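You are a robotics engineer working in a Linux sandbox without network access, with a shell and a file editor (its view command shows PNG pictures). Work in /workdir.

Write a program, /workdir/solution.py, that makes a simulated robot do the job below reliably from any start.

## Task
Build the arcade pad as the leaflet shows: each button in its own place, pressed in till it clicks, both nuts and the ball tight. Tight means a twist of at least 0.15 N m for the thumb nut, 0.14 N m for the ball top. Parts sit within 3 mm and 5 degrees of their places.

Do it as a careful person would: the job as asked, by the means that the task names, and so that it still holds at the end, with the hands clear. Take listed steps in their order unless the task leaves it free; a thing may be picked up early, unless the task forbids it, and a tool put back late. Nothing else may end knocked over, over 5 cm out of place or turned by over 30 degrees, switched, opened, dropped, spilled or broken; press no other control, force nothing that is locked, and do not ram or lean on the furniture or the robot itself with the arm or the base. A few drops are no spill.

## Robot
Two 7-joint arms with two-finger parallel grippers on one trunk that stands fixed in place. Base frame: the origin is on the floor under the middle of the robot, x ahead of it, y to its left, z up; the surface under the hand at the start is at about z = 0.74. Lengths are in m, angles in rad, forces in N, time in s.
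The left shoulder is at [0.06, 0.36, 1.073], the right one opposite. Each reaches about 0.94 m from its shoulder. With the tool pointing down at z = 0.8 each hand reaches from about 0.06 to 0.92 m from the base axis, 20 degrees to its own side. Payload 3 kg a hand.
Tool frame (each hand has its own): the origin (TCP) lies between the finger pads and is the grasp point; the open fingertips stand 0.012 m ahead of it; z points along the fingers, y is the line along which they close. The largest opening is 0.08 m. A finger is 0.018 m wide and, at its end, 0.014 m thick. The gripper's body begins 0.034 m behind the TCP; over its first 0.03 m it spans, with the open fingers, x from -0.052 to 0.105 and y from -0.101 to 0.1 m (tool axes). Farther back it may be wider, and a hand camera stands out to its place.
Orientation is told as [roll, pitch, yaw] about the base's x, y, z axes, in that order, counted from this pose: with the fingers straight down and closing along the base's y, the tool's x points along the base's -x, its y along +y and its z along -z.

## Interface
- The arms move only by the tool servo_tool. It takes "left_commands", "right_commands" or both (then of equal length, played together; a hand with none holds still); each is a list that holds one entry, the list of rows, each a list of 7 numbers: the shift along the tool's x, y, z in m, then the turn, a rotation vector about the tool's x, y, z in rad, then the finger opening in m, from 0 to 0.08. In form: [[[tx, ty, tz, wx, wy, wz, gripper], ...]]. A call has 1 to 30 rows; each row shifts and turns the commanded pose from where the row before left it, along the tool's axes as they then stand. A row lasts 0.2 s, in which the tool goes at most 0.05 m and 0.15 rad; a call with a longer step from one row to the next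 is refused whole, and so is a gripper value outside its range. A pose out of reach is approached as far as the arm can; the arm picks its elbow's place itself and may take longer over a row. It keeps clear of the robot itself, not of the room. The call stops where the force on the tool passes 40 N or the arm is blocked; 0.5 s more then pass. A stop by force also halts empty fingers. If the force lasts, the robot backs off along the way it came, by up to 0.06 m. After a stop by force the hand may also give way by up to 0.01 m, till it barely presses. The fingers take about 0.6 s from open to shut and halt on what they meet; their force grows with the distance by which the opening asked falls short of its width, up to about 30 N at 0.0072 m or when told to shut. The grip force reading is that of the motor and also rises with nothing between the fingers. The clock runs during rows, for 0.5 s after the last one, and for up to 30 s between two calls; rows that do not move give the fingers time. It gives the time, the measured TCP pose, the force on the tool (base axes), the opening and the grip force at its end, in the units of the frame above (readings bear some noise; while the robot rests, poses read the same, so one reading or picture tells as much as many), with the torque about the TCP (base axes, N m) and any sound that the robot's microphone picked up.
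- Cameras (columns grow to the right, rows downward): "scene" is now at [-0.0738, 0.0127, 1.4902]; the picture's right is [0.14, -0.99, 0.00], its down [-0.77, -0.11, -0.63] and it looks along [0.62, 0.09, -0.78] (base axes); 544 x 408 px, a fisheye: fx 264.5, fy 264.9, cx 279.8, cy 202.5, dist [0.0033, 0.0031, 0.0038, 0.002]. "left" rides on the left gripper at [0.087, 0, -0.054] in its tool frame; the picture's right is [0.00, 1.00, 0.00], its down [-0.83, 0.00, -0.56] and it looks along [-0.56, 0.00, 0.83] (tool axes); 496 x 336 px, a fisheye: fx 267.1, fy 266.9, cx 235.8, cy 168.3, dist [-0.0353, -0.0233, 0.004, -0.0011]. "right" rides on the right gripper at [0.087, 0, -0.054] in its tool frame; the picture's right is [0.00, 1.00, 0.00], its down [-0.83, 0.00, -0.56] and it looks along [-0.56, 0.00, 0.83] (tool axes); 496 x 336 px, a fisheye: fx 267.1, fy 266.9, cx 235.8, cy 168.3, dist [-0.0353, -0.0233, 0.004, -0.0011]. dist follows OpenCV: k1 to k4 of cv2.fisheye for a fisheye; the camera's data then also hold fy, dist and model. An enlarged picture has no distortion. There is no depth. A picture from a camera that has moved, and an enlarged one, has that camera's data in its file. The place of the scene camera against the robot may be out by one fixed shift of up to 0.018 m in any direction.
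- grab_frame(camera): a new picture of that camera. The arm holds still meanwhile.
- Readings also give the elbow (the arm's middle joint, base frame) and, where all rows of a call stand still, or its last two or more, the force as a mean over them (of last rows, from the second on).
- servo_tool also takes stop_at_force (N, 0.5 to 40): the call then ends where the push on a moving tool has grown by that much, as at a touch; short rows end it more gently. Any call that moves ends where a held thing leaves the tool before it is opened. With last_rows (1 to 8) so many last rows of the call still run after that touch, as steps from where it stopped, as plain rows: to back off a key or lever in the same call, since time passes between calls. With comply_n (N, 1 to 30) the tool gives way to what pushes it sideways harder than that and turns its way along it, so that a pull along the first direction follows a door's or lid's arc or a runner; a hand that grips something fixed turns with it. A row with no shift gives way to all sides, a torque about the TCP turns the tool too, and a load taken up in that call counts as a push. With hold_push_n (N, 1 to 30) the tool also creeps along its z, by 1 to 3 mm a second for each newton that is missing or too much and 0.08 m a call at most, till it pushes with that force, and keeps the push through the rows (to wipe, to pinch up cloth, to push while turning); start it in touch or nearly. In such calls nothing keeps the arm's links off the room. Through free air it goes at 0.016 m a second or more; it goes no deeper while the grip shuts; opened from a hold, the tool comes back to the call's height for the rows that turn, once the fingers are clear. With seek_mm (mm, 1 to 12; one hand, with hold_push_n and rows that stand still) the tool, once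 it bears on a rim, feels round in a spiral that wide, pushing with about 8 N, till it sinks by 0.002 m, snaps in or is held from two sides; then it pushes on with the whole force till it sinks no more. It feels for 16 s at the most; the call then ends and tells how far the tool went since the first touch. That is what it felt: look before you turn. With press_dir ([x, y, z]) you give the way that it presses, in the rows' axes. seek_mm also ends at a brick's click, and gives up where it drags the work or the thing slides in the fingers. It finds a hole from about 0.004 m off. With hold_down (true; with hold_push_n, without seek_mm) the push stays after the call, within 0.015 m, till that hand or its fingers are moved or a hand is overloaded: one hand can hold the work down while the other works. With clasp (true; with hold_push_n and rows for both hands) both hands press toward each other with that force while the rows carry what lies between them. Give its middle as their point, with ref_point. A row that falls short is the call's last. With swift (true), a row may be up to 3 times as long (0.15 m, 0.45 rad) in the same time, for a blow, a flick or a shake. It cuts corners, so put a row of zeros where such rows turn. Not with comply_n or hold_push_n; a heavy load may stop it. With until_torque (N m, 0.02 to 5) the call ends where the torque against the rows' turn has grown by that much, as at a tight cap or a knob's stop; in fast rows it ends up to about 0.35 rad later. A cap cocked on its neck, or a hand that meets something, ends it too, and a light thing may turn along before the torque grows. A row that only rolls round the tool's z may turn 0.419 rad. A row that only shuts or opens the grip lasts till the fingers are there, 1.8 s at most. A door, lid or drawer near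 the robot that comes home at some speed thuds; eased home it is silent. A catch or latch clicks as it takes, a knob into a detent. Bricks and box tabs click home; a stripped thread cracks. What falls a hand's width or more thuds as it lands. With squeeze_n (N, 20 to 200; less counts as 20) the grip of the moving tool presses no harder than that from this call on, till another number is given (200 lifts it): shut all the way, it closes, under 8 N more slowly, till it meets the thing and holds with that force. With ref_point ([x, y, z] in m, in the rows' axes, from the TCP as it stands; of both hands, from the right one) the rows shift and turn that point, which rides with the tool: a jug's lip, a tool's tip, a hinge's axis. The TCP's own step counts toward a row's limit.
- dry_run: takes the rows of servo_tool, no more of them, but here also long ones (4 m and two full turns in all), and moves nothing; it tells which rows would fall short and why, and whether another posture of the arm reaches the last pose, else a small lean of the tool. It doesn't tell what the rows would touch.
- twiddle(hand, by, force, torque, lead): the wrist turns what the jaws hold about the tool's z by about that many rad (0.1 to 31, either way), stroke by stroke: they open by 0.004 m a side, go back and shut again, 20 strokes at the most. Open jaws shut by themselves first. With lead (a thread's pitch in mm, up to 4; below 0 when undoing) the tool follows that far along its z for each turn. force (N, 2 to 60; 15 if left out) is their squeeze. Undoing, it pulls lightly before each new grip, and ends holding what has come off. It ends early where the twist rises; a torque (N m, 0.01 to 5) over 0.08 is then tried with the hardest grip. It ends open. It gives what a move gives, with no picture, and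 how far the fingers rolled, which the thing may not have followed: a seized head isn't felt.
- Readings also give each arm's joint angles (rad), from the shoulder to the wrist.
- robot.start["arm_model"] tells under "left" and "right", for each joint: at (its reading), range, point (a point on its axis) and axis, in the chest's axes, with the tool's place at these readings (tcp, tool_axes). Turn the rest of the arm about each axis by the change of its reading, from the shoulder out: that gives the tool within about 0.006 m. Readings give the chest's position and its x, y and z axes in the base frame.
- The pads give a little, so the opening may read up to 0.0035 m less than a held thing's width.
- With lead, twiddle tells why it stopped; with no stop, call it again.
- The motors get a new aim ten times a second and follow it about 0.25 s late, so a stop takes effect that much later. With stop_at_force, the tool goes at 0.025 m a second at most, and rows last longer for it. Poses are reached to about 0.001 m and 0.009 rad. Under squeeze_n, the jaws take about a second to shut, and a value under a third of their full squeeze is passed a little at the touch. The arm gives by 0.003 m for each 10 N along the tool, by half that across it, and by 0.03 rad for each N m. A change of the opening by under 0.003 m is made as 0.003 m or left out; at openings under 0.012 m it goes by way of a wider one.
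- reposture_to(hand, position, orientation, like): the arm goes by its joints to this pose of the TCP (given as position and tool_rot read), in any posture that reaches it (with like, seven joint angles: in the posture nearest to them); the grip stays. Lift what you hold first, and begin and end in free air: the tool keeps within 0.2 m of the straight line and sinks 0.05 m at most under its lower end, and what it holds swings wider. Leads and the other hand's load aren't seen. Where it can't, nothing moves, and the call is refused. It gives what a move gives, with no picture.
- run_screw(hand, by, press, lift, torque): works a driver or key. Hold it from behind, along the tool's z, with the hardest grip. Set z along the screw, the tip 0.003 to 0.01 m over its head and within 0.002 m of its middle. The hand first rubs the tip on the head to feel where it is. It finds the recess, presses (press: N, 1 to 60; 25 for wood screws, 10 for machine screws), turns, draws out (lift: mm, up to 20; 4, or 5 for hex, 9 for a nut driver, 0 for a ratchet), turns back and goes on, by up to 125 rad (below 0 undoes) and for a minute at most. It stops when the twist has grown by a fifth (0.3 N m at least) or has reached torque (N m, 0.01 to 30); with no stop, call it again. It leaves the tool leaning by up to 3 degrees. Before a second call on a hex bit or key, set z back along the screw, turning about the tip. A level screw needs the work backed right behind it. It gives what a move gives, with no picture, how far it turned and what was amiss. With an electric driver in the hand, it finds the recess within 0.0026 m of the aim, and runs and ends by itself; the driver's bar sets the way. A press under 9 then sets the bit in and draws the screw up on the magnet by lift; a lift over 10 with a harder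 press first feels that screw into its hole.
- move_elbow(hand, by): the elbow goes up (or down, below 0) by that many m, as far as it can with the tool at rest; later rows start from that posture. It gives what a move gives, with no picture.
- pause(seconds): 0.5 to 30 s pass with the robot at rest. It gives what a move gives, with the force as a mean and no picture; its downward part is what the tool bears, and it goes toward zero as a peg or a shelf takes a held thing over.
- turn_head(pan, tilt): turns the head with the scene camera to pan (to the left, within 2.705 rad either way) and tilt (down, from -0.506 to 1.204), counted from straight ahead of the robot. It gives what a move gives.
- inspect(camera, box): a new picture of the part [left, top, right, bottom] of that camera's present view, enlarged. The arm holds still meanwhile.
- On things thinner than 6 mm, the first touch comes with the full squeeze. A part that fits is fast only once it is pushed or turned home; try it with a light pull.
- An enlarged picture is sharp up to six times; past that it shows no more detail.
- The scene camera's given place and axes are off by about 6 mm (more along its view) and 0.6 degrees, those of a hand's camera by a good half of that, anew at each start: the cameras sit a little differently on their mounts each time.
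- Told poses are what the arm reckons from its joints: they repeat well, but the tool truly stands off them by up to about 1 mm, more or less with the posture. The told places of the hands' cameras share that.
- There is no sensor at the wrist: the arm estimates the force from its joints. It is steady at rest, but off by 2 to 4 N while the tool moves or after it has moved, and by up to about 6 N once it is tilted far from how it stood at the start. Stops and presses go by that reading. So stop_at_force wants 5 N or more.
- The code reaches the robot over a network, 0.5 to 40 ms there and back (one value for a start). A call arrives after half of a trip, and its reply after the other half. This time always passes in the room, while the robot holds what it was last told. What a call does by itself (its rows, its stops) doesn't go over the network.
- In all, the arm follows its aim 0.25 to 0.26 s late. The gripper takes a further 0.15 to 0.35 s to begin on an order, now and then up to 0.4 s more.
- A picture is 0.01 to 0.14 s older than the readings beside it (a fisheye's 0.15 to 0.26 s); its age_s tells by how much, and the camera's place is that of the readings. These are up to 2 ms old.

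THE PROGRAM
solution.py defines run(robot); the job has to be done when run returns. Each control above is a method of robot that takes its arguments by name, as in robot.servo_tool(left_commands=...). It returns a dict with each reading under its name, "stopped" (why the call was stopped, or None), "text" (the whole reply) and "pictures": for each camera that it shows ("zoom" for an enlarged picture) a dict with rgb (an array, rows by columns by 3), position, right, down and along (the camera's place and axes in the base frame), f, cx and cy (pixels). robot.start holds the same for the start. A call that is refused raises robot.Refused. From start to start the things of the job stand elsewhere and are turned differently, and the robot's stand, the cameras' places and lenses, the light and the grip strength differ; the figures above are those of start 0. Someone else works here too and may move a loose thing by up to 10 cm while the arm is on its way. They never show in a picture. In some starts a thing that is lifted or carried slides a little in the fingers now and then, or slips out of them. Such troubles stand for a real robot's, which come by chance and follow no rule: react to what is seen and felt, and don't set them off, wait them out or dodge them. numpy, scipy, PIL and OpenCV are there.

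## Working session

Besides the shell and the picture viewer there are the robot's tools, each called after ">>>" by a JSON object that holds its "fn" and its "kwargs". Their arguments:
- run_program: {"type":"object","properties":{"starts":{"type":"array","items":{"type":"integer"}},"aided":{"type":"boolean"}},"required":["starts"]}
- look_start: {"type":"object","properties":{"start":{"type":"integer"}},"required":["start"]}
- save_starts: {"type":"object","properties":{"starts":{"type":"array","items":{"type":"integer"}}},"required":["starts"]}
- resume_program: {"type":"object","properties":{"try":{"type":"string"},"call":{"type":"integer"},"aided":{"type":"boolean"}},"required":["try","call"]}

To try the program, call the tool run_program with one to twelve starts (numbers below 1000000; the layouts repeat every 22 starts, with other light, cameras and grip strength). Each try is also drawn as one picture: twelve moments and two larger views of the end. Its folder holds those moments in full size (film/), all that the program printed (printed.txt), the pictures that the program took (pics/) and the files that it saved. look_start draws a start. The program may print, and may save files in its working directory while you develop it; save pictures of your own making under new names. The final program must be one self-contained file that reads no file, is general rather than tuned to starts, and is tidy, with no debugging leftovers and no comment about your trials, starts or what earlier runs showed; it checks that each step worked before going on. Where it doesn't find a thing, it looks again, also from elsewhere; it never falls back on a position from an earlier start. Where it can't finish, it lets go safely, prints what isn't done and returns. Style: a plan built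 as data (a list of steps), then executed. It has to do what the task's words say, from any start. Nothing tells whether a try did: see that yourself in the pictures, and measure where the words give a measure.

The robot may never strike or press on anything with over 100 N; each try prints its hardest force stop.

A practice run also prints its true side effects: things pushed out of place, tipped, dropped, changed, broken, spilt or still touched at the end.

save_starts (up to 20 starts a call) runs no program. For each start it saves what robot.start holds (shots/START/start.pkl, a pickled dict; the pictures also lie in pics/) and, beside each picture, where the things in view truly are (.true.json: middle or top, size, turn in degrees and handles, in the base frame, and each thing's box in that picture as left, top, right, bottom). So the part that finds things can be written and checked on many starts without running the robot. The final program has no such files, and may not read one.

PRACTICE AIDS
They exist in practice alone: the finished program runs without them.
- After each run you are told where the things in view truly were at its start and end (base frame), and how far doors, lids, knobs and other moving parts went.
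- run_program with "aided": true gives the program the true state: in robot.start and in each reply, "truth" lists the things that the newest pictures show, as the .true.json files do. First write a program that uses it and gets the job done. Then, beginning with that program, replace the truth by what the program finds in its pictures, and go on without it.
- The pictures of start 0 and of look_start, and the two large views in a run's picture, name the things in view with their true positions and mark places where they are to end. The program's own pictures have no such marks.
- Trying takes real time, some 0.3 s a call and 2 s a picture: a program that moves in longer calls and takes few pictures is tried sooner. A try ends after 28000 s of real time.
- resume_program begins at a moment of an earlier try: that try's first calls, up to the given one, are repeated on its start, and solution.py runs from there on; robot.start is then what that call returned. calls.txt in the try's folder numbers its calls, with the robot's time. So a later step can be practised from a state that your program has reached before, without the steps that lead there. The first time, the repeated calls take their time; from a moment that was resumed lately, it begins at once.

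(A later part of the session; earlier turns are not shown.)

```bash
cd /workdir && wc -l src/*.py && ls
```

```text
  108 src/a_geom.py
  176 src/b_shapes.py
  237 src/c_view.py
  122 src/d_parts.py
  238 src/e_hand.py
  256 src/f_bench.py
  226 src/g_plan.py
  482 src/h_job.py
 1845 total
base0.py
build.sh
cache0.pkl
dev.py
e1.py
e10.py
e11.py
e12.py
e13.py
e2.py
e3.py
e3lib.py
e4.py
e4r.py
e5.py
e5r.py
e6.py
e7.py
e8.py
e9.py
ed.py
final.sh
g1.py
g2.pkl
g2.py
g3.pkl
g3.py
g4.py
g5.py
last.sh
lib.py
m.png
m2.png
m3.png
mk.sh
mont.py
pics
pics.py
runs
shots
show.sh
solution.py
src
src_v20
src_v28
start0
t1.py
t10.py
t11.py
t12.py
t13.py
t14.py
t15.py
t16.py
t17.py
t18.py
t19.py
t2.py
t20.py
t21.py
t22.py
t23.py
t24.py
t25.py
t26.py
t27.py
t28.py
t29.py
t3.py
t4.py
t5.py
t6.py
t7.py
t8.py
t9.py
truth.pkl
util.py
worlds.pkl
```

```bash
cd /workdir && cat src/a_geom.py src/b_shapes.py src/c_view.py
```

```text
"""Builds the arcade pad in the order of its leaflet.

Parts are found by fitting the edges of their shapes to pictures of the hand cameras. Each part is
measured again in the fingers just over its place, put in, fastened and checked.
"""
from contextlib import suppress
from dataclasses import dataclass, field, replace
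from functools import cached_property, lru_cache
from itertools import product

import cv2
import numpy as np
from scipy.optimize import least_squares, linear_sum_assignment
from scipy.spatial.transform import Rotation

MM = 0.001
UP = np.array([0.0, 0.0, 1.0])


SHOT = [0, 0.0]; KEEP = {}  #DBG
def name_of(thing): return next((k for k, v in globals().items() if v is thing or getattr(v, "shape", None) is thing), None)  #DBG
def keep(shape, frame, screens=()): import pickle; KEEP[SHOT[0]]["items"].append((name_of(shape), frame, [(name_of(a), b) for a, b in screens])); pickle.dump(KEEP, open("keep.pkl", "wb"))  #DBG
def dump(job): import pickle; b = job.bench; pickle.dump(dict(parts=[(p.frame, p.seat, p.last_seen) for p in b.parts], case=b.case, area=b.area, furniture={name_of(k): v for k, v in b.furniture.items()}, hands=[(h.mount, h.camera_error) for h in job.hands], hand=job.hand.name), open(f"state_{int(SHOT[1]):05d}.pkl", "wb"))  #DBG
np.set_printoptions(suppress=True, linewidth=200, precision=2)  #DBG
def log(*words): print(f"[{SHOT[1]:.0f}s #{SHOT[0]}]", *(round(float(w), 2) if isinstance(w, (float, np.floating)) else w for w in words), file=open('log.txt', 'a'), flush=True)  #DBG
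class Trouble(Exception):
    """A step did not go as planned."""


# ---------------------------------------------------------------- poses (4 x 4 matrices)

def pose(position=(0, 0, 0), rotation=None):
    out = np.eye(4)
    out[:3, 3] = position
    if rotation is not None:
        out[:3, :3] = rotation
    return out


def turn(x=0.0, y=0.0, z=0.0):
    return Rotation.from_rotvec([x, y, z]).as_matrix()


def upright(x, y, z, yaw=0.0):
    return pose((x, y, z), turn(z=yaw))


def inverse(frame):
    return pose(-frame[:3, :3].T @ frame[:3, 3], frame[:3, :3].T)


def carry(frame, points):
    return np.asarray(points, float) @ frame[:3, :3].T + frame[:3, 3]


def nudged(frame, step):
    """The frame shifted by step[:3] and turned about its origin by step[3:], in base axes."""
    rotation = turn(*step[3:]) @ frame[:3, :3] if len(step) > 3 else frame[:3, :3]
    return pose(frame[:3, 3] + step[:3], rotation)


def raised(frame, height):
    return nudged(frame, UP * height)


def difference(target, frame):
    """The step with which nudged() takes the frame to the target."""
    spin = Rotation.from_matrix(target[:3, :3] @ frame[:3, :3].T).as_rotvec()
    return np.r_[target[:3, 3] - frame[:3, 3], spin]


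def heading(frame):
    return np.arctan2(frame[1, 0], frame[0, 0])


def tilt(frame):
    return np.arccos(np.clip(frame[2, 2], -1, 1))


def axis_turn(axis):
    """The rotation that takes z to this direction and leaves y level."""
    return turn(z=np.arctan2(axis[1], axis[0])) @ turn(y=np.arccos(np.clip(axis[2], -1, 1)))


def directions(spacing):
    """Unit vectors, spread evenly about that angle apart."""
    count = int(4 * np.pi / spacing ** 2)
    height, angle = np.linspace(1, -1, count), np.arange(count) * np.pi * (3 - np.sqrt(5))
    return np.column_stack([np.sqrt(1 - height ** 2) * np.cos(angle), np.sqrt(1 - height ** 2) * np.sin(angle), height])


def wrap(angle, period=2 * np.pi):
    return (angle + period / 2) % period - period / 2


def norm(vectors):
    return np.linalg.norm(vectors, axis=-1)


def unit(vectors):
    return vectors / np.maximum(norm(vectors), 1e-12)[..., None]


def span(limit, step):
    count = int(round(limit / step))
    return np.arange(-count, count + 1) * step


# ---------------------------------------------------------------- shapes
# Shapes are given in mm. Their edges are rows of point, tangent, weight and sign; a sign of 1
# means that the edge is brighter on its right-hand side as seen from above.

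def edge_rows(points, tangents, weight=1.0, sign=0.0):
    count = len(points)
    return np.column_stack([points, np.broadcast_to(tangents, points.shape),
                            np.broadcast_to(weight, count), np.full(count, sign)])


def line(start, end, spacing=2.0, weight=1.0, sign=0.0):
    start, end = np.array(start, float), np.array(end, float)
    count = max(1, round(norm(end - start) / spacing))
    points = start + (end - start) * ((np.arange(count) + 0.5) / count)[:, None]
    return edge_rows(points * MM, unit(end - start), weight, sign)


def circle(x, y, z, radius, spacing=1.5, weight=1.0, sign=0.0):
    angles = np.linspace(0, 2 * np.pi, max(16, round(2 * np.pi * radius / spacing)), endpoint=False)
    cos, sin = np.cos(angles), np.sin(angles)
    points = np.column_stack([x + radius * cos, y + radius * sin, z + 0 * cos])
    return edge_rows(points * MM, np.column_stack([-sin, cos, 0 * cos]), weight, sign)


def rectangle(x, y, z, half_x, half_y, **style):
    corners = [(x + a * half_x, y + b * half_y, z) for a, b in ((1, -1), (1, 1), (-1, 1), (-1, -1))]
    return np.vstack([line(corners[i - 1], corners[i], **style) for i in range(4)])


def outside_by(gaps):
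    """Signed distance from a body, given the distances beyond its bounds in square directions."""
    return norm(np.maximum(gaps, 0)) + np.minimum(gaps.max(-1), 0)


class Drawing:
    """Edges that lie on an upper face."""

    def __init__(self, *edges):
        self.rows = np.vstack(edges)

    def edges(self, eye):
        return self.rows

    def hides(self, points, eye):
        return np.zeros(len(points), bool)

    def distance(self, points):
        return np.ones(points.shape[:-1])


class Block:
    """A box that hides what lies behind it and that the hands keep clear of."""

    def __init__(self, low, high):
        self.low, self.high = np.array(low) * MM, np.array(high) * MM

    def edges(self, eye):
        return np.zeros((0, 8))

    def hides(self, points, eye):
        ray = eye - points + 1e-9
        low, high = (self.low - points) / ray, (self.high - points) / ray
        return np.maximum(low, high).min(1).clip(None, 1) > np.minimum(low, high).max(1).clip(0) + 0.003

    def distance(self, points):
        return outside_by(np.maximum(self.low - points, points - self.high))

    def skin(self, spacing):
        """Points spread over the faces."""
        ticks = [np.linspace(a, b, int((b - a) / spacing) + 2) for a, b in zip(self.low, self.high)]
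        points = np.array(list(product(*ticks)))
        return points[self.distance(points) > -1e-6]


class Rounded:
    """A small body that hides what lies shortly behind it."""

    MARCH = np.r_[np.arange(0.8, 12, 0.8), np.arange(12, 90, 2.0)] * MM

    def hides(self, points, eye):
        hidden = self.distance(points) < self.MARCH[-1]
        near = points[hidden]
        hidden[hidden] = self.contains(near[:, None] + unit(eye - near)[:, None] * self.MARCH[:, None]).any(1)
        return hidden


class Turned(Rounded):
    """A body of revolution; its profile of (radius, height) runs from the foot round the outside."""

    GRID = 0.1 * MM

    def __init__(self, profile, creases=(), at=(0, 0)):
        self.profile = np.array(profile, float) * MM
        self.creases = creases
        self.at = np.array([*at, 0.0]) * MM
        self.size = self.profile.max(0)
        self.shoulders = np.array([corner for corner in self.profile if not (self.profile > corner - 1e-9).all(1).sum() > 1])
        section = np.vstack([self.profile, self.profile[:1]]) / self.GRID + (0, 4)
        mask = np.zeros((int(section[:, 1].max()) + 5, int(section[:, 0].max()) + 5), np.uint8)
        cv2.fillPoly(mask, [np.round(section).astype(np.int32)], 1)
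        self.mask = cv2.erode(mask, np.ones((5, 5), np.uint8)).astype(bool)

    def contains(self, points):
        local = points - self.at
        column = np.minimum(norm(local[..., :2]) / self.GRID, self.mask.shape[1] - 1)
        row = np.clip(local[..., 2] / self.GRID + 4, 0, self.mask.shape[0] - 1)
        return self.mask[row.astype(int), column.astype(int)]

    def distance(self, points):
        local = points - self.at
        section = np.stack([norm(local[..., :2]), local[..., 2]], axis=-1)
        return np.maximum(outside_by(section[..., None, :] - self.shoulders).min(-1), -local[..., 2])

    def edges(self, eye):
        eye = eye - self.at
        reach, bearing = max(norm(eye[:2]), 1e-6), np.arctan2(eye[1], eye[0])
        radius, height = self.profile.T
        out, up = np.diff(height), -np.diff(radius)
        offset = up * (eye[2] - height[:-1]) - out * radius[:-1]
        spacing = np.clip(self.size[0] / MM / 11, 0.6, 1.4)
        rows = []
        for i in range(1, len(radius) - 1):
            ring = circle(0, 0, height[i] / MM, radius[i] / MM, spacing)
            toward = unit(ring[:, :2]) @ eye[:2]
            below, above = (out[k] * toward + offset[k] > 0 for k in (i - 1, i))
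            rows.append(ring[below != above])
            if i in self.creases:
                rows.append(ring[below & above] * (1, 1, 1, 1, 1, 1, 0.4, 1))
        for i in np.flatnonzero(np.abs(offset) < np.abs(out) * reach):
            if np.hypot(out[i], up[i]) < 0.7 * spacing * MM:
                continue
            for side in (-1, 1):
                angle = bearing + side * np.arccos(-offset[i] / (out[i] * reach))
                ends = [(r * np.cos(angle), r * np.sin(angle), z) for r, z in self.profile[i:i + 2] / MM]
                rows.append(line(*ends, spacing))
        rows = np.vstack(rows)
        rows[:, :3] += self.at
        return rows


class Ball(Rounded):
    def __init__(self, radius, height):
        self.radius, self.centre = radius * MM, UP * height * MM

    def contains(self, points):
        return self.distance(points) < -0.3 * MM

    def distance(self, points):
        return norm(points - self.centre) - self.radius

    def edges(self, eye):
        distance = norm(eye - self.centre)
        ahead = (eye - self.centre) / distance
        across = unit(np.cross(ahead, (0.3, 0.9, 0.1)))
        axes = np.column_stack([across, np.cross(ahead, across), ahead])
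        near = self.radius ** 2 / distance
        rows = circle(0, 0, near / MM, np.sqrt(self.radius ** 2 - near ** 2) / MM, 1.0)
        rows[:, :3] = rows[:, :3] @ axes.T + self.centre
        rows[:, 3:6] = rows[:, 3:6] @ axes.T
        return rows


class Shape:
    def __init__(self, *pieces):
        self.pieces = pieces

    def hides(self, points, eye):
        return np.any([piece.hides(points, eye) for piece in self.pieces], axis=0)

    def distance(self, points):
        return np.min([piece.distance(points) for piece in self.pieces], axis=0)

    def edges(self, eye):
        return np.vstack([piece.edges(eye) for piece in self.pieces])


# ---------------------------------------------------------------- pictures

def told_frame(picture):
    axes = np.column_stack([picture["right"], picture["down"], picture["along"]])
    return pose(picture["position"], Rotation.from_matrix(axes).as_matrix())


def sample(image, pixels):
    """The image's values at an array of pixel places."""
    flat = np.clip(pixels, -9, 9999).astype(np.float32).reshape(-1, 2)
    padded = np.resize(flat, (len(flat) // 1000 + 1, 1000, 2))
    values = cv2.remap(image, padded, None, cv2.INTER_LINEAR)
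    return values.reshape(-1, *image.shape[2:])[:len(flat)].reshape(*pixels.shape[:-1], *image.shape[2:])


def edge_field(image, valid=None):
    """Doubled-angle direction of the colour gradient, of length near 1 at any clear edge."""
    gx, gy = (cv2.Scharr(image, cv2.CV_32F, *order) / 32 for order in ((1, 0), (0, 1)))
    vectors = np.dstack([(gx * gx - gy * gy).sum(2), 2 * (gx * gy).sum(2)])
    strength = norm(vectors)
    if valid is None:
        valid = np.ones(strength.shape, bool)
    floor = 5 * np.median(strength[valid]) + 0.002
    return (vectors * (valid / (strength + floor))[..., None]).astype(np.float32)


class Lens:
    """A camera's projection and its frame (right, down, along) in the base frame."""

    def __init__(self, picture, frame):
        self.frame, self.eye = frame, frame[:3, 3]
        self.focal = np.array([picture["f"], picture.get("fy", picture["f"])])
        self.centre = np.array([picture["cx"], picture["cy"]])
        self.bend = picture.get("dist")
        self.size = np.array(picture["rgb"].shape[1::-1])

    def project(self, points):
        local = (points - self.eye) @ self.frame[:3, :3]
        if self.bend is None:
            return self.centre + self.focal * local[..., :2] / np.maximum(local[..., 2:], 1e-4)
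        angle = np.arctan2(norm(local[..., :2]), local[..., 2])
        bent = angle * np.polyval([*self.bend[::-1], 1], np.minimum(angle, 1.3) ** 2)
        return self.centre + self.focal * unit(local[..., :2]) * bent[..., None]

    def shows(self, pixels, margin=3):
        inside = ((pixels > margin) & (pixels < self.size - 1 - margin)).all(-1)
        return inside if self.bend is None else inside & (norm(pixels - self.centre) < 0.45 * self.size[0])


class View(Lens):
    """A picture, with the (shape, pose) pairs that are known to stand in the way."""

    def __init__(self, picture, frame, screens=()):
        super().__init__(picture, frame)
        self.rgb = picture["rgb"]
        self.screens = list(screens)
        self.softened = {}
        self.image = cv2.GaussianBlur(np.sqrt(self.rgb.astype(np.float32) + 8), (0, 0), 0.9)

    @cached_property
    def grain(self):
        return np.median(norm(np.diff(self.image[::4], axis=1)))

    @cached_property
    def field(self):
        return edge_field(self.image)

    def pixel_size(self, point):
        return norm(self.project(point + self.frame[:3, 0] * MM) - self.project(point)) ** -1 * MM

    def sees(self, points, screens=()):
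        seen = self.shows(self.project(points))
        for shape, frame in [*self.screens, *screens]:
            back = inverse(frame)
            seen[seen] = ~shape.hides(carry(back, points[seen]), carry(back, self.eye))
        return seen

    def edges(self, shape, frame, screens=()):
        """The shape's edges that this picture can show, in the shape's own frame."""
        rows = shape.edges(carry(inverse(frame), self.eye))
        return rows[self.sees(carry(frame, rows[:, :3]), [(shape, frame), *screens])]

    def trace(self, rows, frame):
        """Pixel places and unit normals of edge rows."""
        pixels = self.project(carry(frame, rows[:, :3]))
        along = unit(self.project(carry(frame, rows[:, :3] + rows[:, 3:6] * 1e-4)) - pixels)
        return pixels, np.column_stack([-along[:, 1], along[:, 0]])

    def find_edges(self, rows, frame, reach):
        """For each row the nearest clear edge within reach (pixels): places, normals, found."""
        pixels, normals = self.trace(rows, frame)
        steps = span(reach + 1.5, 0.5)
        along = normals[:, ::-1] * (1, -1)
        profile = np.mean([sample(self.image, (pixels + along * side)[:, None] + normals[:, None] * steps[:, None])
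                           for side in (-1.5, 0, 1.5)], axis=0)
        change = profile[:, 2:] - profile[:, :-2]
        sign = rows[:, 7:8]
        slope = np.where(sign == 0, norm(change), np.maximum(0, change.sum(2) * sign / np.sqrt(3)))
        before, middle, after, steps = slope[:, :-2], slope[:, 1:-1], slope[:, 2:], steps[2:-2]
        floor = 1.8 * self.grain + 0.02
        peak = (middle > before) & (middle >= after) & (middle > floor)
        merit = peak * np.sqrt(middle) * np.exp(-(steps / reach) ** 2)
        best = np.arange(len(rows)), merit.argmax(1)
        curve = np.minimum(before[best] - 2 * middle[best] + after[best], -1e-6)
        offset = steps[best[1]] + 0.25 * (before[best] - after[best]) / curve * peak[best]
        return pixels + normals * offset[:, None], normals, peak[best] & self.shows(pixels, reach + 3)

    def agreement(self, rows, frames, blur):
        """How well the rows lie on edges of the picture, for each of several similar poses."""
        blur = round(blur, 1)
        if blur not in self.softened:
            self.softened = {blur: cv2.GaussianBlur(self.field, (0, 0), blur) * max(1.0, 0.6 * blur)}
        normals = self.trace(rows, frames[len(frames) // 2])[1]
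        wanted = np.column_stack([normals[:, 0] ** 2 - normals[:, 1] ** 2, 2 * normals.prod(1)]) * rows[:, 6:7]
        scores = []
        for batch in np.array_split(frames, len(frames) // 300 + 1):
            points = rows[:, :3] @ batch[:, :3, :3].transpose(0, 2, 1) + batch[:, None, :3, 3]
            scores.append(np.einsum("fnk,nk->f", sample(self.softened[blur], self.project(points)), wanted))
        return np.concatenate(scores) / rows[:, 6].sum()

    @cached_property
    def grey(self):
        """The colour of the light, taken from the bright and nearly colourless part of the picture."""
        pixels = self.rgb[::6, ::6].reshape(-1, 3) + 1.0
        pixels = pixels[pixels.min(1) >= np.percentile(pixels.min(1), 50)]
        return np.percentile(pixels, 30, axis=0)

    def colour(self, points):
        """Hue (degrees), saturation and brightness against the table, leaving out glare."""
        rgb = (sample(self.rgb, self.project(points)) + 1.0) / self.grey
        rgb = rgb[np.argsort(-rgb.min(1) / rgb.max(1))[len(rgb) // 2:]]
        return cv2.cvtColor(np.median(rgb, axis=0).astype(np.float32)[None, None], cv2.COLOR_RGB2HSV)[0, 0]


@dataclass
class Fit:
    frame: np.ndarray
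    support: float = 0.0
    count: int = 0


def search(views, shape, frame, steps, grain, screens=(), detail=300):
    """The best of the poses that these steps, about `grain` apart, lead to."""
    steps = np.asarray(steps)
    frames, scores = np.tile(frame, (len(steps), 1, 1)), -1e-6 * norm(steps)
    frames[:, :3, 3] += steps[:, :3]
    if steps.shape[1] > 3:
        frames[:, :3, :3] = Rotation.from_rotvec(steps[:, 3:]).as_matrix() @ frame[:3, :3]
    for view in views:
        rows = view.edges(shape, frame, screens)
        if len(rows) >= 10:
            blur = max(0.7, 0.5 * grain / view.pixel_size(frame[:3, 3]))
            scores += view.agreement(rows[::len(rows) // detail + 1], frames, blur) / len(views)
    return Fit(frames[scores.argmax()], scores.max())


def plane_steps(limit, grain):
    return [(x, y, 0) for x, y in product(span(limit, grain), repeat=2)]


def fit(views, shape, frame, slack, reaches=(1.5, 0.8, 0.4), screens=(), expected=None):
    """Moves a pose till the shape's edges lie on those of the pictures.

    slack holds the spread that is allowed round the expected pose (three shifts in m and three
    turns in rad, base axes); reaches are the distances (mm) within which edges are sought.
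    """
    expected = frame if expected is None else expected
    stiffness = 1 / np.maximum(slack, 1e-6) ** 2
    support = total = count = 0
    for reach in reaches:
        found = []
        for view in views:
            rows = view.edges(shape, frame, screens)
            if len(rows) >= 10:
                size = view.pixel_size(carry(frame, rows[:, :3].mean(0)))
                window = max(2.0, reach * MM / size)
                found.append((view, rows, window, max(0.3, 0.1 * MM / size), *view.find_edges(rows, frame, window)))
        for _ in range(3):
            matrix, vector = np.diag(stiffness), stiffness * difference(expected, frame)
            support = total = count = 0
            for view, rows, window, noise, places, normals, seen in found:
                points = carry(frame, rows[:, :3])
                pixels = view.project(points)
                miss = ((places - pixels) * normals).sum(1)
                shifts = np.column_stack([((view.project(points + axis * 1e-5) - pixels) * normals).sum(1) / 1e-5
                                          for axis in np.eye(3)])
                slopes = np.hstack([shifts, np.cross(points - frame[:3, 3], shifts)])
                weight = seen * rows[:, 6] / (1 + (miss / (0.3 * window)) ** 2) ** 2
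                weight *= 40 / max(rows[:, 6].sum(), 40) / noise ** 2
                matrix += slopes.T @ (slopes * weight[:, None])
                vector += slopes.T @ (weight * miss)
                support += rows[seen & (np.abs(miss) < 3 * noise), 6].sum()
                total += rows[:, 6].sum()
                count += len(rows)
            frame = nudged(frame, np.linalg.solve(matrix, vector))
    return Fit(frame, support / max(total, 1e-9), count)


class Plan:
    """What a view shows of a level plane round a point, as a map of edges seen from above."""

    def __init__(self, view, middle, radius, grain, screens=()):
        self.grain = grain
        self.grid = np.dstack(np.meshgrid(*(at + span(radius, grain) for at in middle[:2]), middle[2]))
        coarse = self.grid[::3, ::3]
        valid = norm(coarse - view.eye) < 0.5
        valid[valid] = view.sees(coarse[valid], screens)
        valid = np.kron(valid, np.ones((3, 3), np.uint8))[:len(self.grid), :len(self.grid)]
        left, top, width, depth = cv2.boundingRect(valid)
        self.grid, self.valid = (layer[top:top + depth, left:left + width] for layer in (self.grid, valid > 0))
        if self.valid.any():
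            self.field = edge_field(sample(view.image, view.project(self.grid)), self.valid)

    def scan(self, rows, yaws, count):
        """Seeks a flat outline; gives the best places as (score, pose) pairs."""
        if not self.valid.any():
            return []
        half = int(norm(rows[:, :2]).max() / self.grain) + 2
        best, best_yaw = np.full(self.valid.shape, -1.0), np.zeros(self.valid.shape)
        for yaw in yaws:
            cells = np.round(rows[:, :2] @ turn(z=yaw)[:2, :2].T / self.grain).astype(int) + half
            doubled = 2 * (np.arctan2(rows[:, 4], rows[:, 3]) + yaw)
            score = 0
            for channel, values in enumerate((-np.cos(doubled), -np.sin(doubled))):
                kernel = np.zeros((2 * half + 1,) * 2, np.float32)
                np.add.at(kernel, (cells[:, 1], cells[:, 0]), values * rows[:, 6] / rows[:, 6].sum())
                score = score + cv2.filter2D(self.field[..., channel], -1, kernel, borderType=cv2.BORDER_CONSTANT)
            best_yaw[score > best] = yaw
            best = np.maximum(best, score)
        places = []
        for _ in range(count):
            cell = np.unravel_index(best.argmax(), best.shape)
            places.append((best[cell], upright(*self.grid[cell] - UP * rows[0, 2], best_yaw[cell])))
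            cv2.circle(best, (int(cell[1]), int(cell[0])), half // 2 + 3, -1.0, -1)
        return places
```

```bash
cd /workdir && cat src/d_parts.py src/e_hand.py
```

```text
# ---------------------------------------------------------------- the kit
# A part's origin is the middle of its foot. The case's origin is the middle of its top; its x runs
# to the row of small buttons and its y to the lever.

CASE_HEIGHT = 51.5 * MM
LEVER_AT = (0, 95)
STUDS = ((47, 95), (-47, 95))
SMALL_HOLES = ((68, -45), (68, -85), (68, -125))
LARGE_HOLES = ((-34, -5), (8, -5), (-22, -45), (20, -45), (-22, -85), (20, -85), (-28, -125), (14, -125))

CASE_FACE = Drawing(
    rectangle(0, 0, 0, 90.75, 156.1, spacing=4, sign=-1), rectangle(0, 0, 0, 89.2, 154.08, spacing=4, sign=1),
    rectangle(0, 0, 0, 95, 160, spacing=4), rectangle(*LEVER_AT, 0, 26.75, 26.75, spacing=3),
    *(circle(*at, 0, 11.85, 2.5) for at in SMALL_HOLES), *(circle(*at, 0, 14.93, 2.5) for at in LARGE_HOLES))
CASE_STUDS = [Turned([(0, 0), (3, 0), (3, 13), (2, 14), (0, 14)], at=at) for at in STUDS]
CASE = Shape(CASE_FACE)
CASE_BODY = Shape(Block((-95, -160, -52), (95, 160, 0)), *CASE_STUDS)
TABLE = Shape(Block((-900, -900, -200), (900, 900, -CASE_HEIGHT / MM)), Block((330, -900, -60), (900, 900, 70)))

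LEAFLET_LEAN = np.radians(60)
LEAFLET = Shape(
    Drawing(rectangle(150, 0, 0, 150, 211, spacing=8), rectangle(44.3, -151, 0, 27, 46, spacing=3),
            *(line((x, -202, 0), (x, 202, 0), 8) for x in (94.5, 183)),
            *(line((6, y, 0), (271, y, 0), 8) for y in (-101, 0, 101))),
    Block((-3, -213, -150), (302, 213, 0)))

RACK = Shape(Block((-50, -20, 0), (50, 20, 4)), *(Block((x - 5, -20, 0), (x + 5, 20, 14)) for x in (-28, 28)))
STAND_TOP = Drawing(rectangle(0, 0, 6, 85, 29))
STAND = Shape(STAND_TOP, Block((-85, -29, 0), (85, 29, 5.5)),
              Turned([(0, 0), (12, 0), (12, 19), (6, 19), (6, 30), (0, 30)]),
              *(Turned([(0, 0), (3, 0), (3, 28), (0, 28)], at=(x, 0)) for x in (-60, 60)))


@dataclass(eq=False)
class Kind:
    """What the parts of one shape have in common; lengths in mm."""
    shape: Shape
    outline: np.ndarray     # a flat edge to seek it by
    painted: np.ndarray     # points that show its colour
    radius: float
    height: float
    width: float            # between the pads that hold it
    waist: float            # the height at which they hold it
    bite: float             # how far the fingertips reach past the waist
    stations: tuple         # the heights over its seat at which it is lined up on the way down
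    entered: float          # the height under which it is in
    release: float          # the height down to which it is guided
    threaded: bool = False
    rest: float = 0.0       # its height over the table as it is laid out
    period: float = 0.0     # the turn after which it looks the same; 0 for a round part
    lying: float = 0.0      # its tilt when it lies on its side; 0 if it does not come to lie so
    most_tilt: float = 0.5  # the greatest tilt at which it is sought
    hub: float = 0.0        # the height at which it is held when it is upside down, if not by the waist

    @property
    def least_bite(self):
        """A bite with which it can still be taken off a flat surface, or out of a hole."""
        return min(1.8, self.waist - 0.7)

    @property
    def frame_size(self):
        """The half width (m) of a picture that shows it whole."""
        return (max(self.radius, self.height / 2) + 12) * MM

    def middle(self, frame):
        return carry(frame, UP * self.height * MM / 2)

    def tipped(self, spot, slant, toward=None):
        """Its pose when it is tipped by that angle (toward the spot's x, or a heading) with its middle over a level spot."""
        toward = heading(spot) if toward is None else toward
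        frame = pose(rotation=turn(*turn(z=toward)[:, 1] * slant) @ spot[:3, :3])
        section = carry(frame, self.shape.edges(frame[:3, :3].T @ turn(z=toward)[:, 1] * 10)[:, :3])
        lowest = section[:, 2].min() if self.lying else -self.radius * MM * abs(np.sin(slant)) / 2
        return nudged(frame, spot[:3, 3] - self.middle(frame) * (1, 1, 0) - UP * lowest * (slant != 0))


def button_kind(body, flange, cap, top):
    dome = [(cap * r, 28 + (top - 28) * z) for r, z in ((1, 0), (0.93, 0.37), (0.7, 0.71), (0.4, 0.92), (0, 1))]
    profile = [(0, 0), (body - 0.8, 0), (body, 0.8), (body, 20), (flange, 20), (flange, 22.4), (flange - 0.5, 23.5),
               (flange - 1.6, 24), (cap, 24), *dome]
    return Kind(Shape(Turned(profile, creases=(1, 4, 8, 9))), circle(0, 0, 22, flange), circle(0, 0, 27, 0.7 * cap),
                radius=flange, height=top, width=2 * flange, waist=22, bite=7,
                stations=(33, 24), entered=16, release=13, lying=np.arctan2(20, flange - body), most_tilt=np.pi, hub=7)


def tube(bore, *outside, creases):
    return Shape(Turned([(bore, 0), *outside, (bore, outside[-1][1]), (bore, 0)], creases))


LARGE_BUTTON = button_kind(14.45, 16.6, 12.07, 31)
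SMALL_BUTTON = button_kind(11.45, 13.7, 9.12, 30.5)
LEVER_TOP = np.vstack([rectangle(0, 0, 20.2, 26, 26), circle(0, 0, 20.2, 8.62, 1)])
SHAFT = Turned([(0, 20), (4.43, 20), (4.43, 58.1), (3.7, 58.8), (2.76, 58.8), (2.76, 68.1), (1.8, 69.1), (0, 69.1)])
LEVER = Kind(Shape(Drawing(LEVER_TOP), Block((-25.7, -25.7, 0), (25.7, 25.7, 19.9)), SHAFT), LEVER_TOP, circle(0, 0, 20.2, 18),
             radius=37, height=69, width=8.9, waist=45, bite=9, stations=(33, 24), entered=3, release=-1.5, period=np.pi / 2)
PLATE_TOP = np.vstack([rectangle(0, 0, 5, 61.9, 27.6), circle(0, 0, 5, 7.8, 1), *(circle(x, 0, 5, 3.7, 1) for x in (-47, 47))])
PLATE = Kind(Shape(Drawing(PLATE_TOP), Block((-61.6, -27.3, 0), (61.6, 27.3, 4.7))), PLATE_TOP, circle(0, 0, 5, 18),
             radius=68, height=5, width=56, waist=2.5, bite=5, stations=(60, 18), entered=11, release=7.5, rest=14, period=np.pi)
NUT = Kind(tube(3.26, (6, 0), (6, 5), (10.46, 5), (10.46, 15), (9.46, 16), creases=(1, 3, 5, 6)),
           np.vstack([circle(0, 0, 15, 10.46), circle(0, 0, 15, 3.26)]), circle(0, 0, 12, 9.3),
           radius=10.5, height=16, width=20.9, waist=10.5, bite=4.5, stations=(22, 13), entered=8.3, release=4,
           threaded=True, lying=np.pi / 2, most_tilt=np.pi, hub=7)
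SLEEVE = Kind(tube(4.85, (5.95, 0), (6.75, 0.8), (6.75, 37.2), (5.95, 38), creases=(5,)),
              circle(0, 0, 37, 6.4), circle(0, 0, 34, 5.5),
              radius=6.75, height=38, width=13.5, waist=27, bite=9, stations=(62, 53), entered=3, release=-1.5,
              lying=np.pi / 2, most_tilt=1.7)
WASHER = Kind(tube(7.38, (19, 0), (19, 3), creases=(3,)), circle(0, 0, 2, 19), circle(0, 0, 3, 14),
              radius=19, height=3, width=38, waist=1.5, bite=4.5, stations=(56, 37), entered=25, release=5.5, rest=20)
BALL = Kind(Shape(Ball(17.4, 15.7)), circle(0, 0, 15.7, 18), circle(0, 0, 15.7, 9),
            radius=17.4, height=33, width=34.8, waist=15.7, bite=9, stations=(22, 13), entered=7.9, release=2,
            threaded=True, lying=np.pi / 2, most_tilt=0)


def sight_case(view, case, built_on=lambda case: ()):
    """The case's pose as a camera sees it whose own place is only roughly known."""
    steps = [(*shift, 0, 0, yaw) for shift in plane_steps(15 * MM, 1.5 * MM) for yaw in span(0.024, 0.008)]
    starts = [nudged(case, unit(case[:3, 3] - view.eye) * depth) for depth in span(20 * MM, 4 * MM)]
    guesses = [search([view], CASE, start, steps, 1.5 * MM, built_on(start)).frame for start in starts]
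    fits = [fit([view], CASE, guess, (0.01, 0.01, 0.01, 0.02, 0.02, 0.03), (3, 2, 1.2, 0.8), built_on(guess)) for guess in guesses]
    return max(fits, key=lambda found: found.support)


# ---------------------------------------------------------------- one arm with its gripper and camera

FINGERS_DOWN = np.diag([-1.0, 1.0, -1.0])
FINGERTIP = 12 * MM
WIDE_OPEN = 0.08
PALM = Block((-21, -101, -100), (21, 101, -34))
HOUSING = np.vstack([PALM.skin(9 * MM), Block((21, -17, -85), (110, 17, -48)).skin(9 * MM),
                     Block((-52, -35, -85), (-21, 35, -45)).skin(9 * MM),
                     *(circle(0, 0, z, radius, 15)[:, :3] for z, radius in ((-105, 46), (-130, 90), (-170, 90), (-240, 60)))])
WRIST = np.vstack([circle(0, 0, 62 * np.sin(angle), 62 * np.cos(angle), 15)[:, :3] for angle in span(1.4, 0.35)])


def tool_pose(position, yaw=0.0, lean=0.0):
    """Fingers down; lean raises the camera, which at yaw 0 is on the robot's side of the fingers."""
    return pose(position, turn(z=yaw) @ turn(y=lean) @ FINGERS_DOWN)


def finger_blocks(opening):
    half = opening / MM / 2
    blocks = []
    for wide, inner, outer, back, front in ((9, 0, 14, -6, 12), (10.5, 5, 20, -16, -5), (11, 10, 27, -45, -16)):
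        blocks.append(Block((-wide, half + inner, back), (wide, half + outer, front)))
        blocks.append(Block((-wide, -half - outer, back), (wide, -half - inner, front)))
    return blocks


@lru_cache
def finger_skin(opening):
    return np.vstack([block.skin(5 * MM) for block in finger_blocks(opening)])


class Hand:
    def __init__(self, robot, name):
        self.robot, self.name = robot, name
        self.opening = WIDE_OPEN
        self.sounds = []
        self.load = None    # the part in the fingers
        self.hold = None    # its pose in the tool frame
        self.snags = []     # the poses at which it has failed to take a part
        model = robot.start["arm_model"][name]
        joints, ahead = np.array(model["point"]), np.array(model["tool_axes"][2])
        self.handed = -np.sign(ahead @ model["axis"][-1])   # whether the last joint counts as yaw does
        self.mid_twist = self.handed * np.mean(model["range"][-1])
        self.note(robot.start)
        self.shoulder = joints[0] + robot.start["chest position"]
        self.side = np.sign(self.shoulder[1])
        self.arm_length = norm(joints[3] - joints[1]) + norm(joints[4] - joints[3])
        self.wrist_back = (model["tcp"] - joints[4]) @ ahead
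        self.wrist_aside = norm(np.cross(model["tcp"] - joints[4], ahead))
        self.picture = robot.start["pictures"][name]
        self.mount = inverse(self.tool) @ told_frame(self.picture)
        self.camera_error = np.eye(4)
        self.home = tool_pose(self.shoulder + (0.39, 0.17 * self.side, -0.02))

    def note(self, reply):
        rotation = Rotation.from_euler("xyz", reply[self.name + "_tool_rot"]).as_matrix()
        self.tool = pose(reply[self.name + "_position"], rotation @ FINGERS_DOWN)
        self.width = reply[self.name + "_gripper_width"]
        self.force = np.array(reply[self.name + "_wrist_force"])  #DBG
        self.twist = self.handed * reply[self.name + "_joint angles"][-1]
        self.elbow = np.array(reply[self.name + "_elbow"])
        self.stopped = reply["stopped"] or ""
        self.sounds.append(str(reply.get("heard", "")))
        self.reply = reply; SHOT[1] = reply.get('clock', 0)  #DBG
        if reply.get("heard") or (self.stopped and "as much as was asked" not in self.stopped): log("   !!", self.name, reply.get("heard"), self.stopped[:170])  #DBG

    def call(self, control, **arguments):
        try:
            self.note(getattr(self.robot, control)(**arguments))
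        except self.robot.Refused as refusal:
            raise Trouble(f"{control} was refused: {refusal}") from None

    def bearing(self, point):
        return np.arctan2(*(point - self.shoulder)[1::-1])

    def wrist(self, tool):
        """The middle of the wrist when the arm stretches out to this tool pose."""
        ahead = tool[:3, 2]
        flange = tool[:3, 3] - ahead * self.wrist_back
        inward = self.shoulder - flange
        return flange + unit(inward - ahead * (inward @ ahead)) * self.wrist_aside

    def spare_reach(self, tool):
        return self.arm_length - norm(self.wrist(tool) - self.shoulder)

    def may_reach(self, point):
        return norm(point - self.shoulder) < self.arm_length + self.wrist_back + 0.05

    def drawn_in(self, tool):
        """The pose, brought back toward the shoulder if it is out of reach."""
        return nudged(tool, unit((self.shoulder - tool[:3, 3]) * (1, 1, 0)) * max(0, 2 * MM - self.spare_reach(tool)))

    def yaw(self, tool):
        """The tool's yaw, unwrapped into the range of the wrist."""
        middle = self.bearing(tool[:3, 3]) + self.mid_twist
        return middle + wrap(np.arctan2(-tool[0, 1], tool[1, 1]) - middle)

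    def skin(self, tool, opening):
        """Points on the outside of the hand and the wrist."""
        return np.vstack([carry(tool, finger_skin(round(opening, 3))), carry(tool, HOUSING), self.wrist(tool) + WRIST])

    def path(self, start, target, stride):
        """Poses along a straight line, turning the way that the wrist can and drawn in where reach ends."""
        yaws = [self.yaw(start), self.yaw(target)]
        if abs(yaws[1] - yaws[0]) > 6:
            yaws[1] = yaws[0] + wrap(yaws[1] - yaws[0])
        first, last = (turn(z=-yaw) @ end[:3, :3] for yaw, end in zip(yaws, (start, target)))
        spin = Rotation.from_matrix(last @ first.T).as_rotvec()
        shift = target[:3, 3] - start[:3, 3]
        count = int(max(norm(shift) / stride, (abs(yaws[1] - yaws[0]) + norm(spin)) / 0.14)) + 1
        poses = []
        for part in np.arange(1, count) / count:
            way = pose(start[:3, 3] + shift * part, turn(z=np.interp(part, (0, 1), yaws)) @ turn(*spin * part) @ first)
            poses.append(self.drawn_in(way) if self.spare_reach(way) < 0 else way)
        return poses + [target]

    def rows(self, targets, stride):
        rows, now = [], self.tool
        for target in targets:
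            for way in self.path(now, target, stride):
                step = inverse(now) @ way
                rows.append([*step[:3, 3], *Rotation.from_matrix(step[:3, :3]).as_rotvec(), self.opening])
                now = way
            rows += self.still(1)
        return rows

    def still(self, count):
        return [[0, 0, 0, 0, 0, 0, self.opening]] * count

    def play(self, rows, **options):
        """Runs rows of servo_tool; tells whether they ran to their end."""
        for first in range(0, len(rows), 30):
            chunk = np.array(rows[first:first + 30], float).tolist()
            self.call("servo_tool", **{self.name + "_commands": [chunk]}, **options)
            if self.stopped:
                return False
        return True

    def move(self, *targets, stride=0.035):
        if not self.play(self.rows(targets, stride) + self.still(2)):
            raise Trouble(f"the {self.name} hand {self.stopped}")
        miss = difference(targets[-1], self.tool)
        if norm(miss[:3]) > 3 * MM or norm(miss[3:]) > 0.03: log("   short", self.name, miss * 1000, self.reply[self.name + "_joint angles"], [l for l in self.reply["text"].split("\n") if "reach" in l or "row" in l])  #DBG
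        if norm(miss[:3]) > 8 * MM or norm(miss[3:]) > 0.08:
            raise Trouble(f"the {self.name} hand fell short")

    def feel(self, *targets, stride=MM, force=5.0):
        """Moves slowly till something is touched; tells whether the way was free."""
        free = self.play(self.rows(targets, stride) + self.still(2), stop_at_force=force)
        if not free:
            self.play(self.still(2))
        return free

    def grip(self, opening):
        self.opening = min(opening, WIDE_OPEN)
        self.play(self.still(6))

    def raise_elbow(self):
        """Brings the elbow back over the line from the shoulder to the wrist, if it has strayed."""
        sideways = unit(np.cross(UP, self.wrist(self.tool) - self.shoulder))
        if abs((self.elbow - self.shoulder) @ sideways) > 0.07:
            before = self.elbow  #DBG
            self.call("move_elbow", hand=self.name, by=0.3)
            log("   elbow", before, self.elbow, (self.elbow - self.shoulder) @ sideways)  #DBG

    def roll(self, angle, step=0.4, **options):
        count = int(abs(angle) / step) + 1
        return self.play([[0, 0, 0, 0, 0, angle / count, self.opening]] * count + self.still(2), **options)

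    def unwind(self):
        """Takes the wrist's last joint away from its ends."""
        excess = self.twist - np.clip(self.twist, self.mid_twist - 1.6, self.mid_twist + 1.6)
        self.roll(excess)
        self.raise_elbow()

    def back_off(self, height):
        """Goes straight up as far as it can, and frees the wrist for what comes next."""
        self.play(self.rows([self.drawn_in(raised(self.tool, height))], 0.012) + self.still(2))
        if abs(self.twist - self.mid_twist) > 2.6:
            self.unwind()

    @property
    def camera(self):
        """The camera's true frame in the tool frame."""
        return self.mount @ self.camera_error

    def aimed_at(self, point, distance, yaw=0.0, lean=0.0):
        """A tool pose in reach from which the camera looks at a point, as nearly as asked."""
        bearing = self.bearing(point)
        for part in np.linspace(0, 1, 21):
            tool = tool_pose((0, 0, 0), yaw + (bearing - yaw) * part, lean - (lean + 0.45) * part)
            tool = nudged(tool, point - carry(tool @ self.camera, UP * distance))
            if self.spare_reach(tool) > 15 * MM:
                break
        return tool

    def look(self, point, half_width):
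        """A picture of the square of that half width (m) round a point."""
        lens = Lens(self.picture, self.tool @ self.camera)
        half = lens.focal[0] * np.arctan2(half_width, norm(point - lens.eye))
        half = np.clip(half, 42, lens.size[1] / 2)
        centre = np.clip(lens.project(np.asarray(point)), half, lens.size - half)
        box = [int(value) for value in (*(centre - half), *(centre + half))]
        picture = self.robot.inspect(camera=self.name, box=box)["pictures"]["zoom"]
        told = told_frame(picture)
        self.tool = told @ inverse(self.mount)
        SHOT[0] += 1; KEEP[SHOT[0]] = dict(frame=told @ self.camera_error, tool=self.tool, width=self.width, hand=self.name, items=[])  #DBG
        return View(picture, told @ self.camera_error, [(Shape(PALM, *finger_blocks(self.width)), self.tool)])

    def calibrate(self, case):
        """Finds how the camera sits on its mount from five views of the case; gives the case's pose."""
        sights, mounts = [], []
        self.camera_error = np.eye(4)
        for yaw, lean in ((0, 0), (0, 0.55), (0, -0.3), (1.0, 0.15), (-1.7, 0.1)):
            middle = carry(case, (-0.02, 0.02 * self.side, 0))
            self.move(self.aimed_at(middle, 0.265, yaw, lean))
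            read = self.tool
            view = self.look(middle, 0.17)
            mounts.append(inverse(read) @ view.frame)
            found = sight_case(view, case)
            if found.support > 0.7:
                sights.append((view.frame, inverse(view.frame) @ found.frame))
                case = found.frame
        if len(sights) < 4:
            raise Trouble("the case is not where it was seen")
        corners = np.array([(x, y, 0) for x, y in product((-0.06, 0.06), (-0.08, 0.08))])

        def misfit(values):
            error, placed = nudged(np.eye(4), values[:6]), nudged(case, values[6:])
            gaps = [carry(told @ error @ seen, corners) - carry(placed, corners) for told, seen in sights]
            return np.r_[np.ravel(gaps) / (0.3 * MM), values[:6] / 0.006, placed[:2, 2] / 0.002]

        values = least_squares(misfit, np.zeros(12), x_scale=MM, loss="soft_l1").x
        self.camera_error = nudged(np.eye(4), values[:6])
        self.mount = nudged(self.mount, np.mean([difference(mount, self.mount) for mount in mounts], axis=0))
        return nudged(case, values[6:])
```

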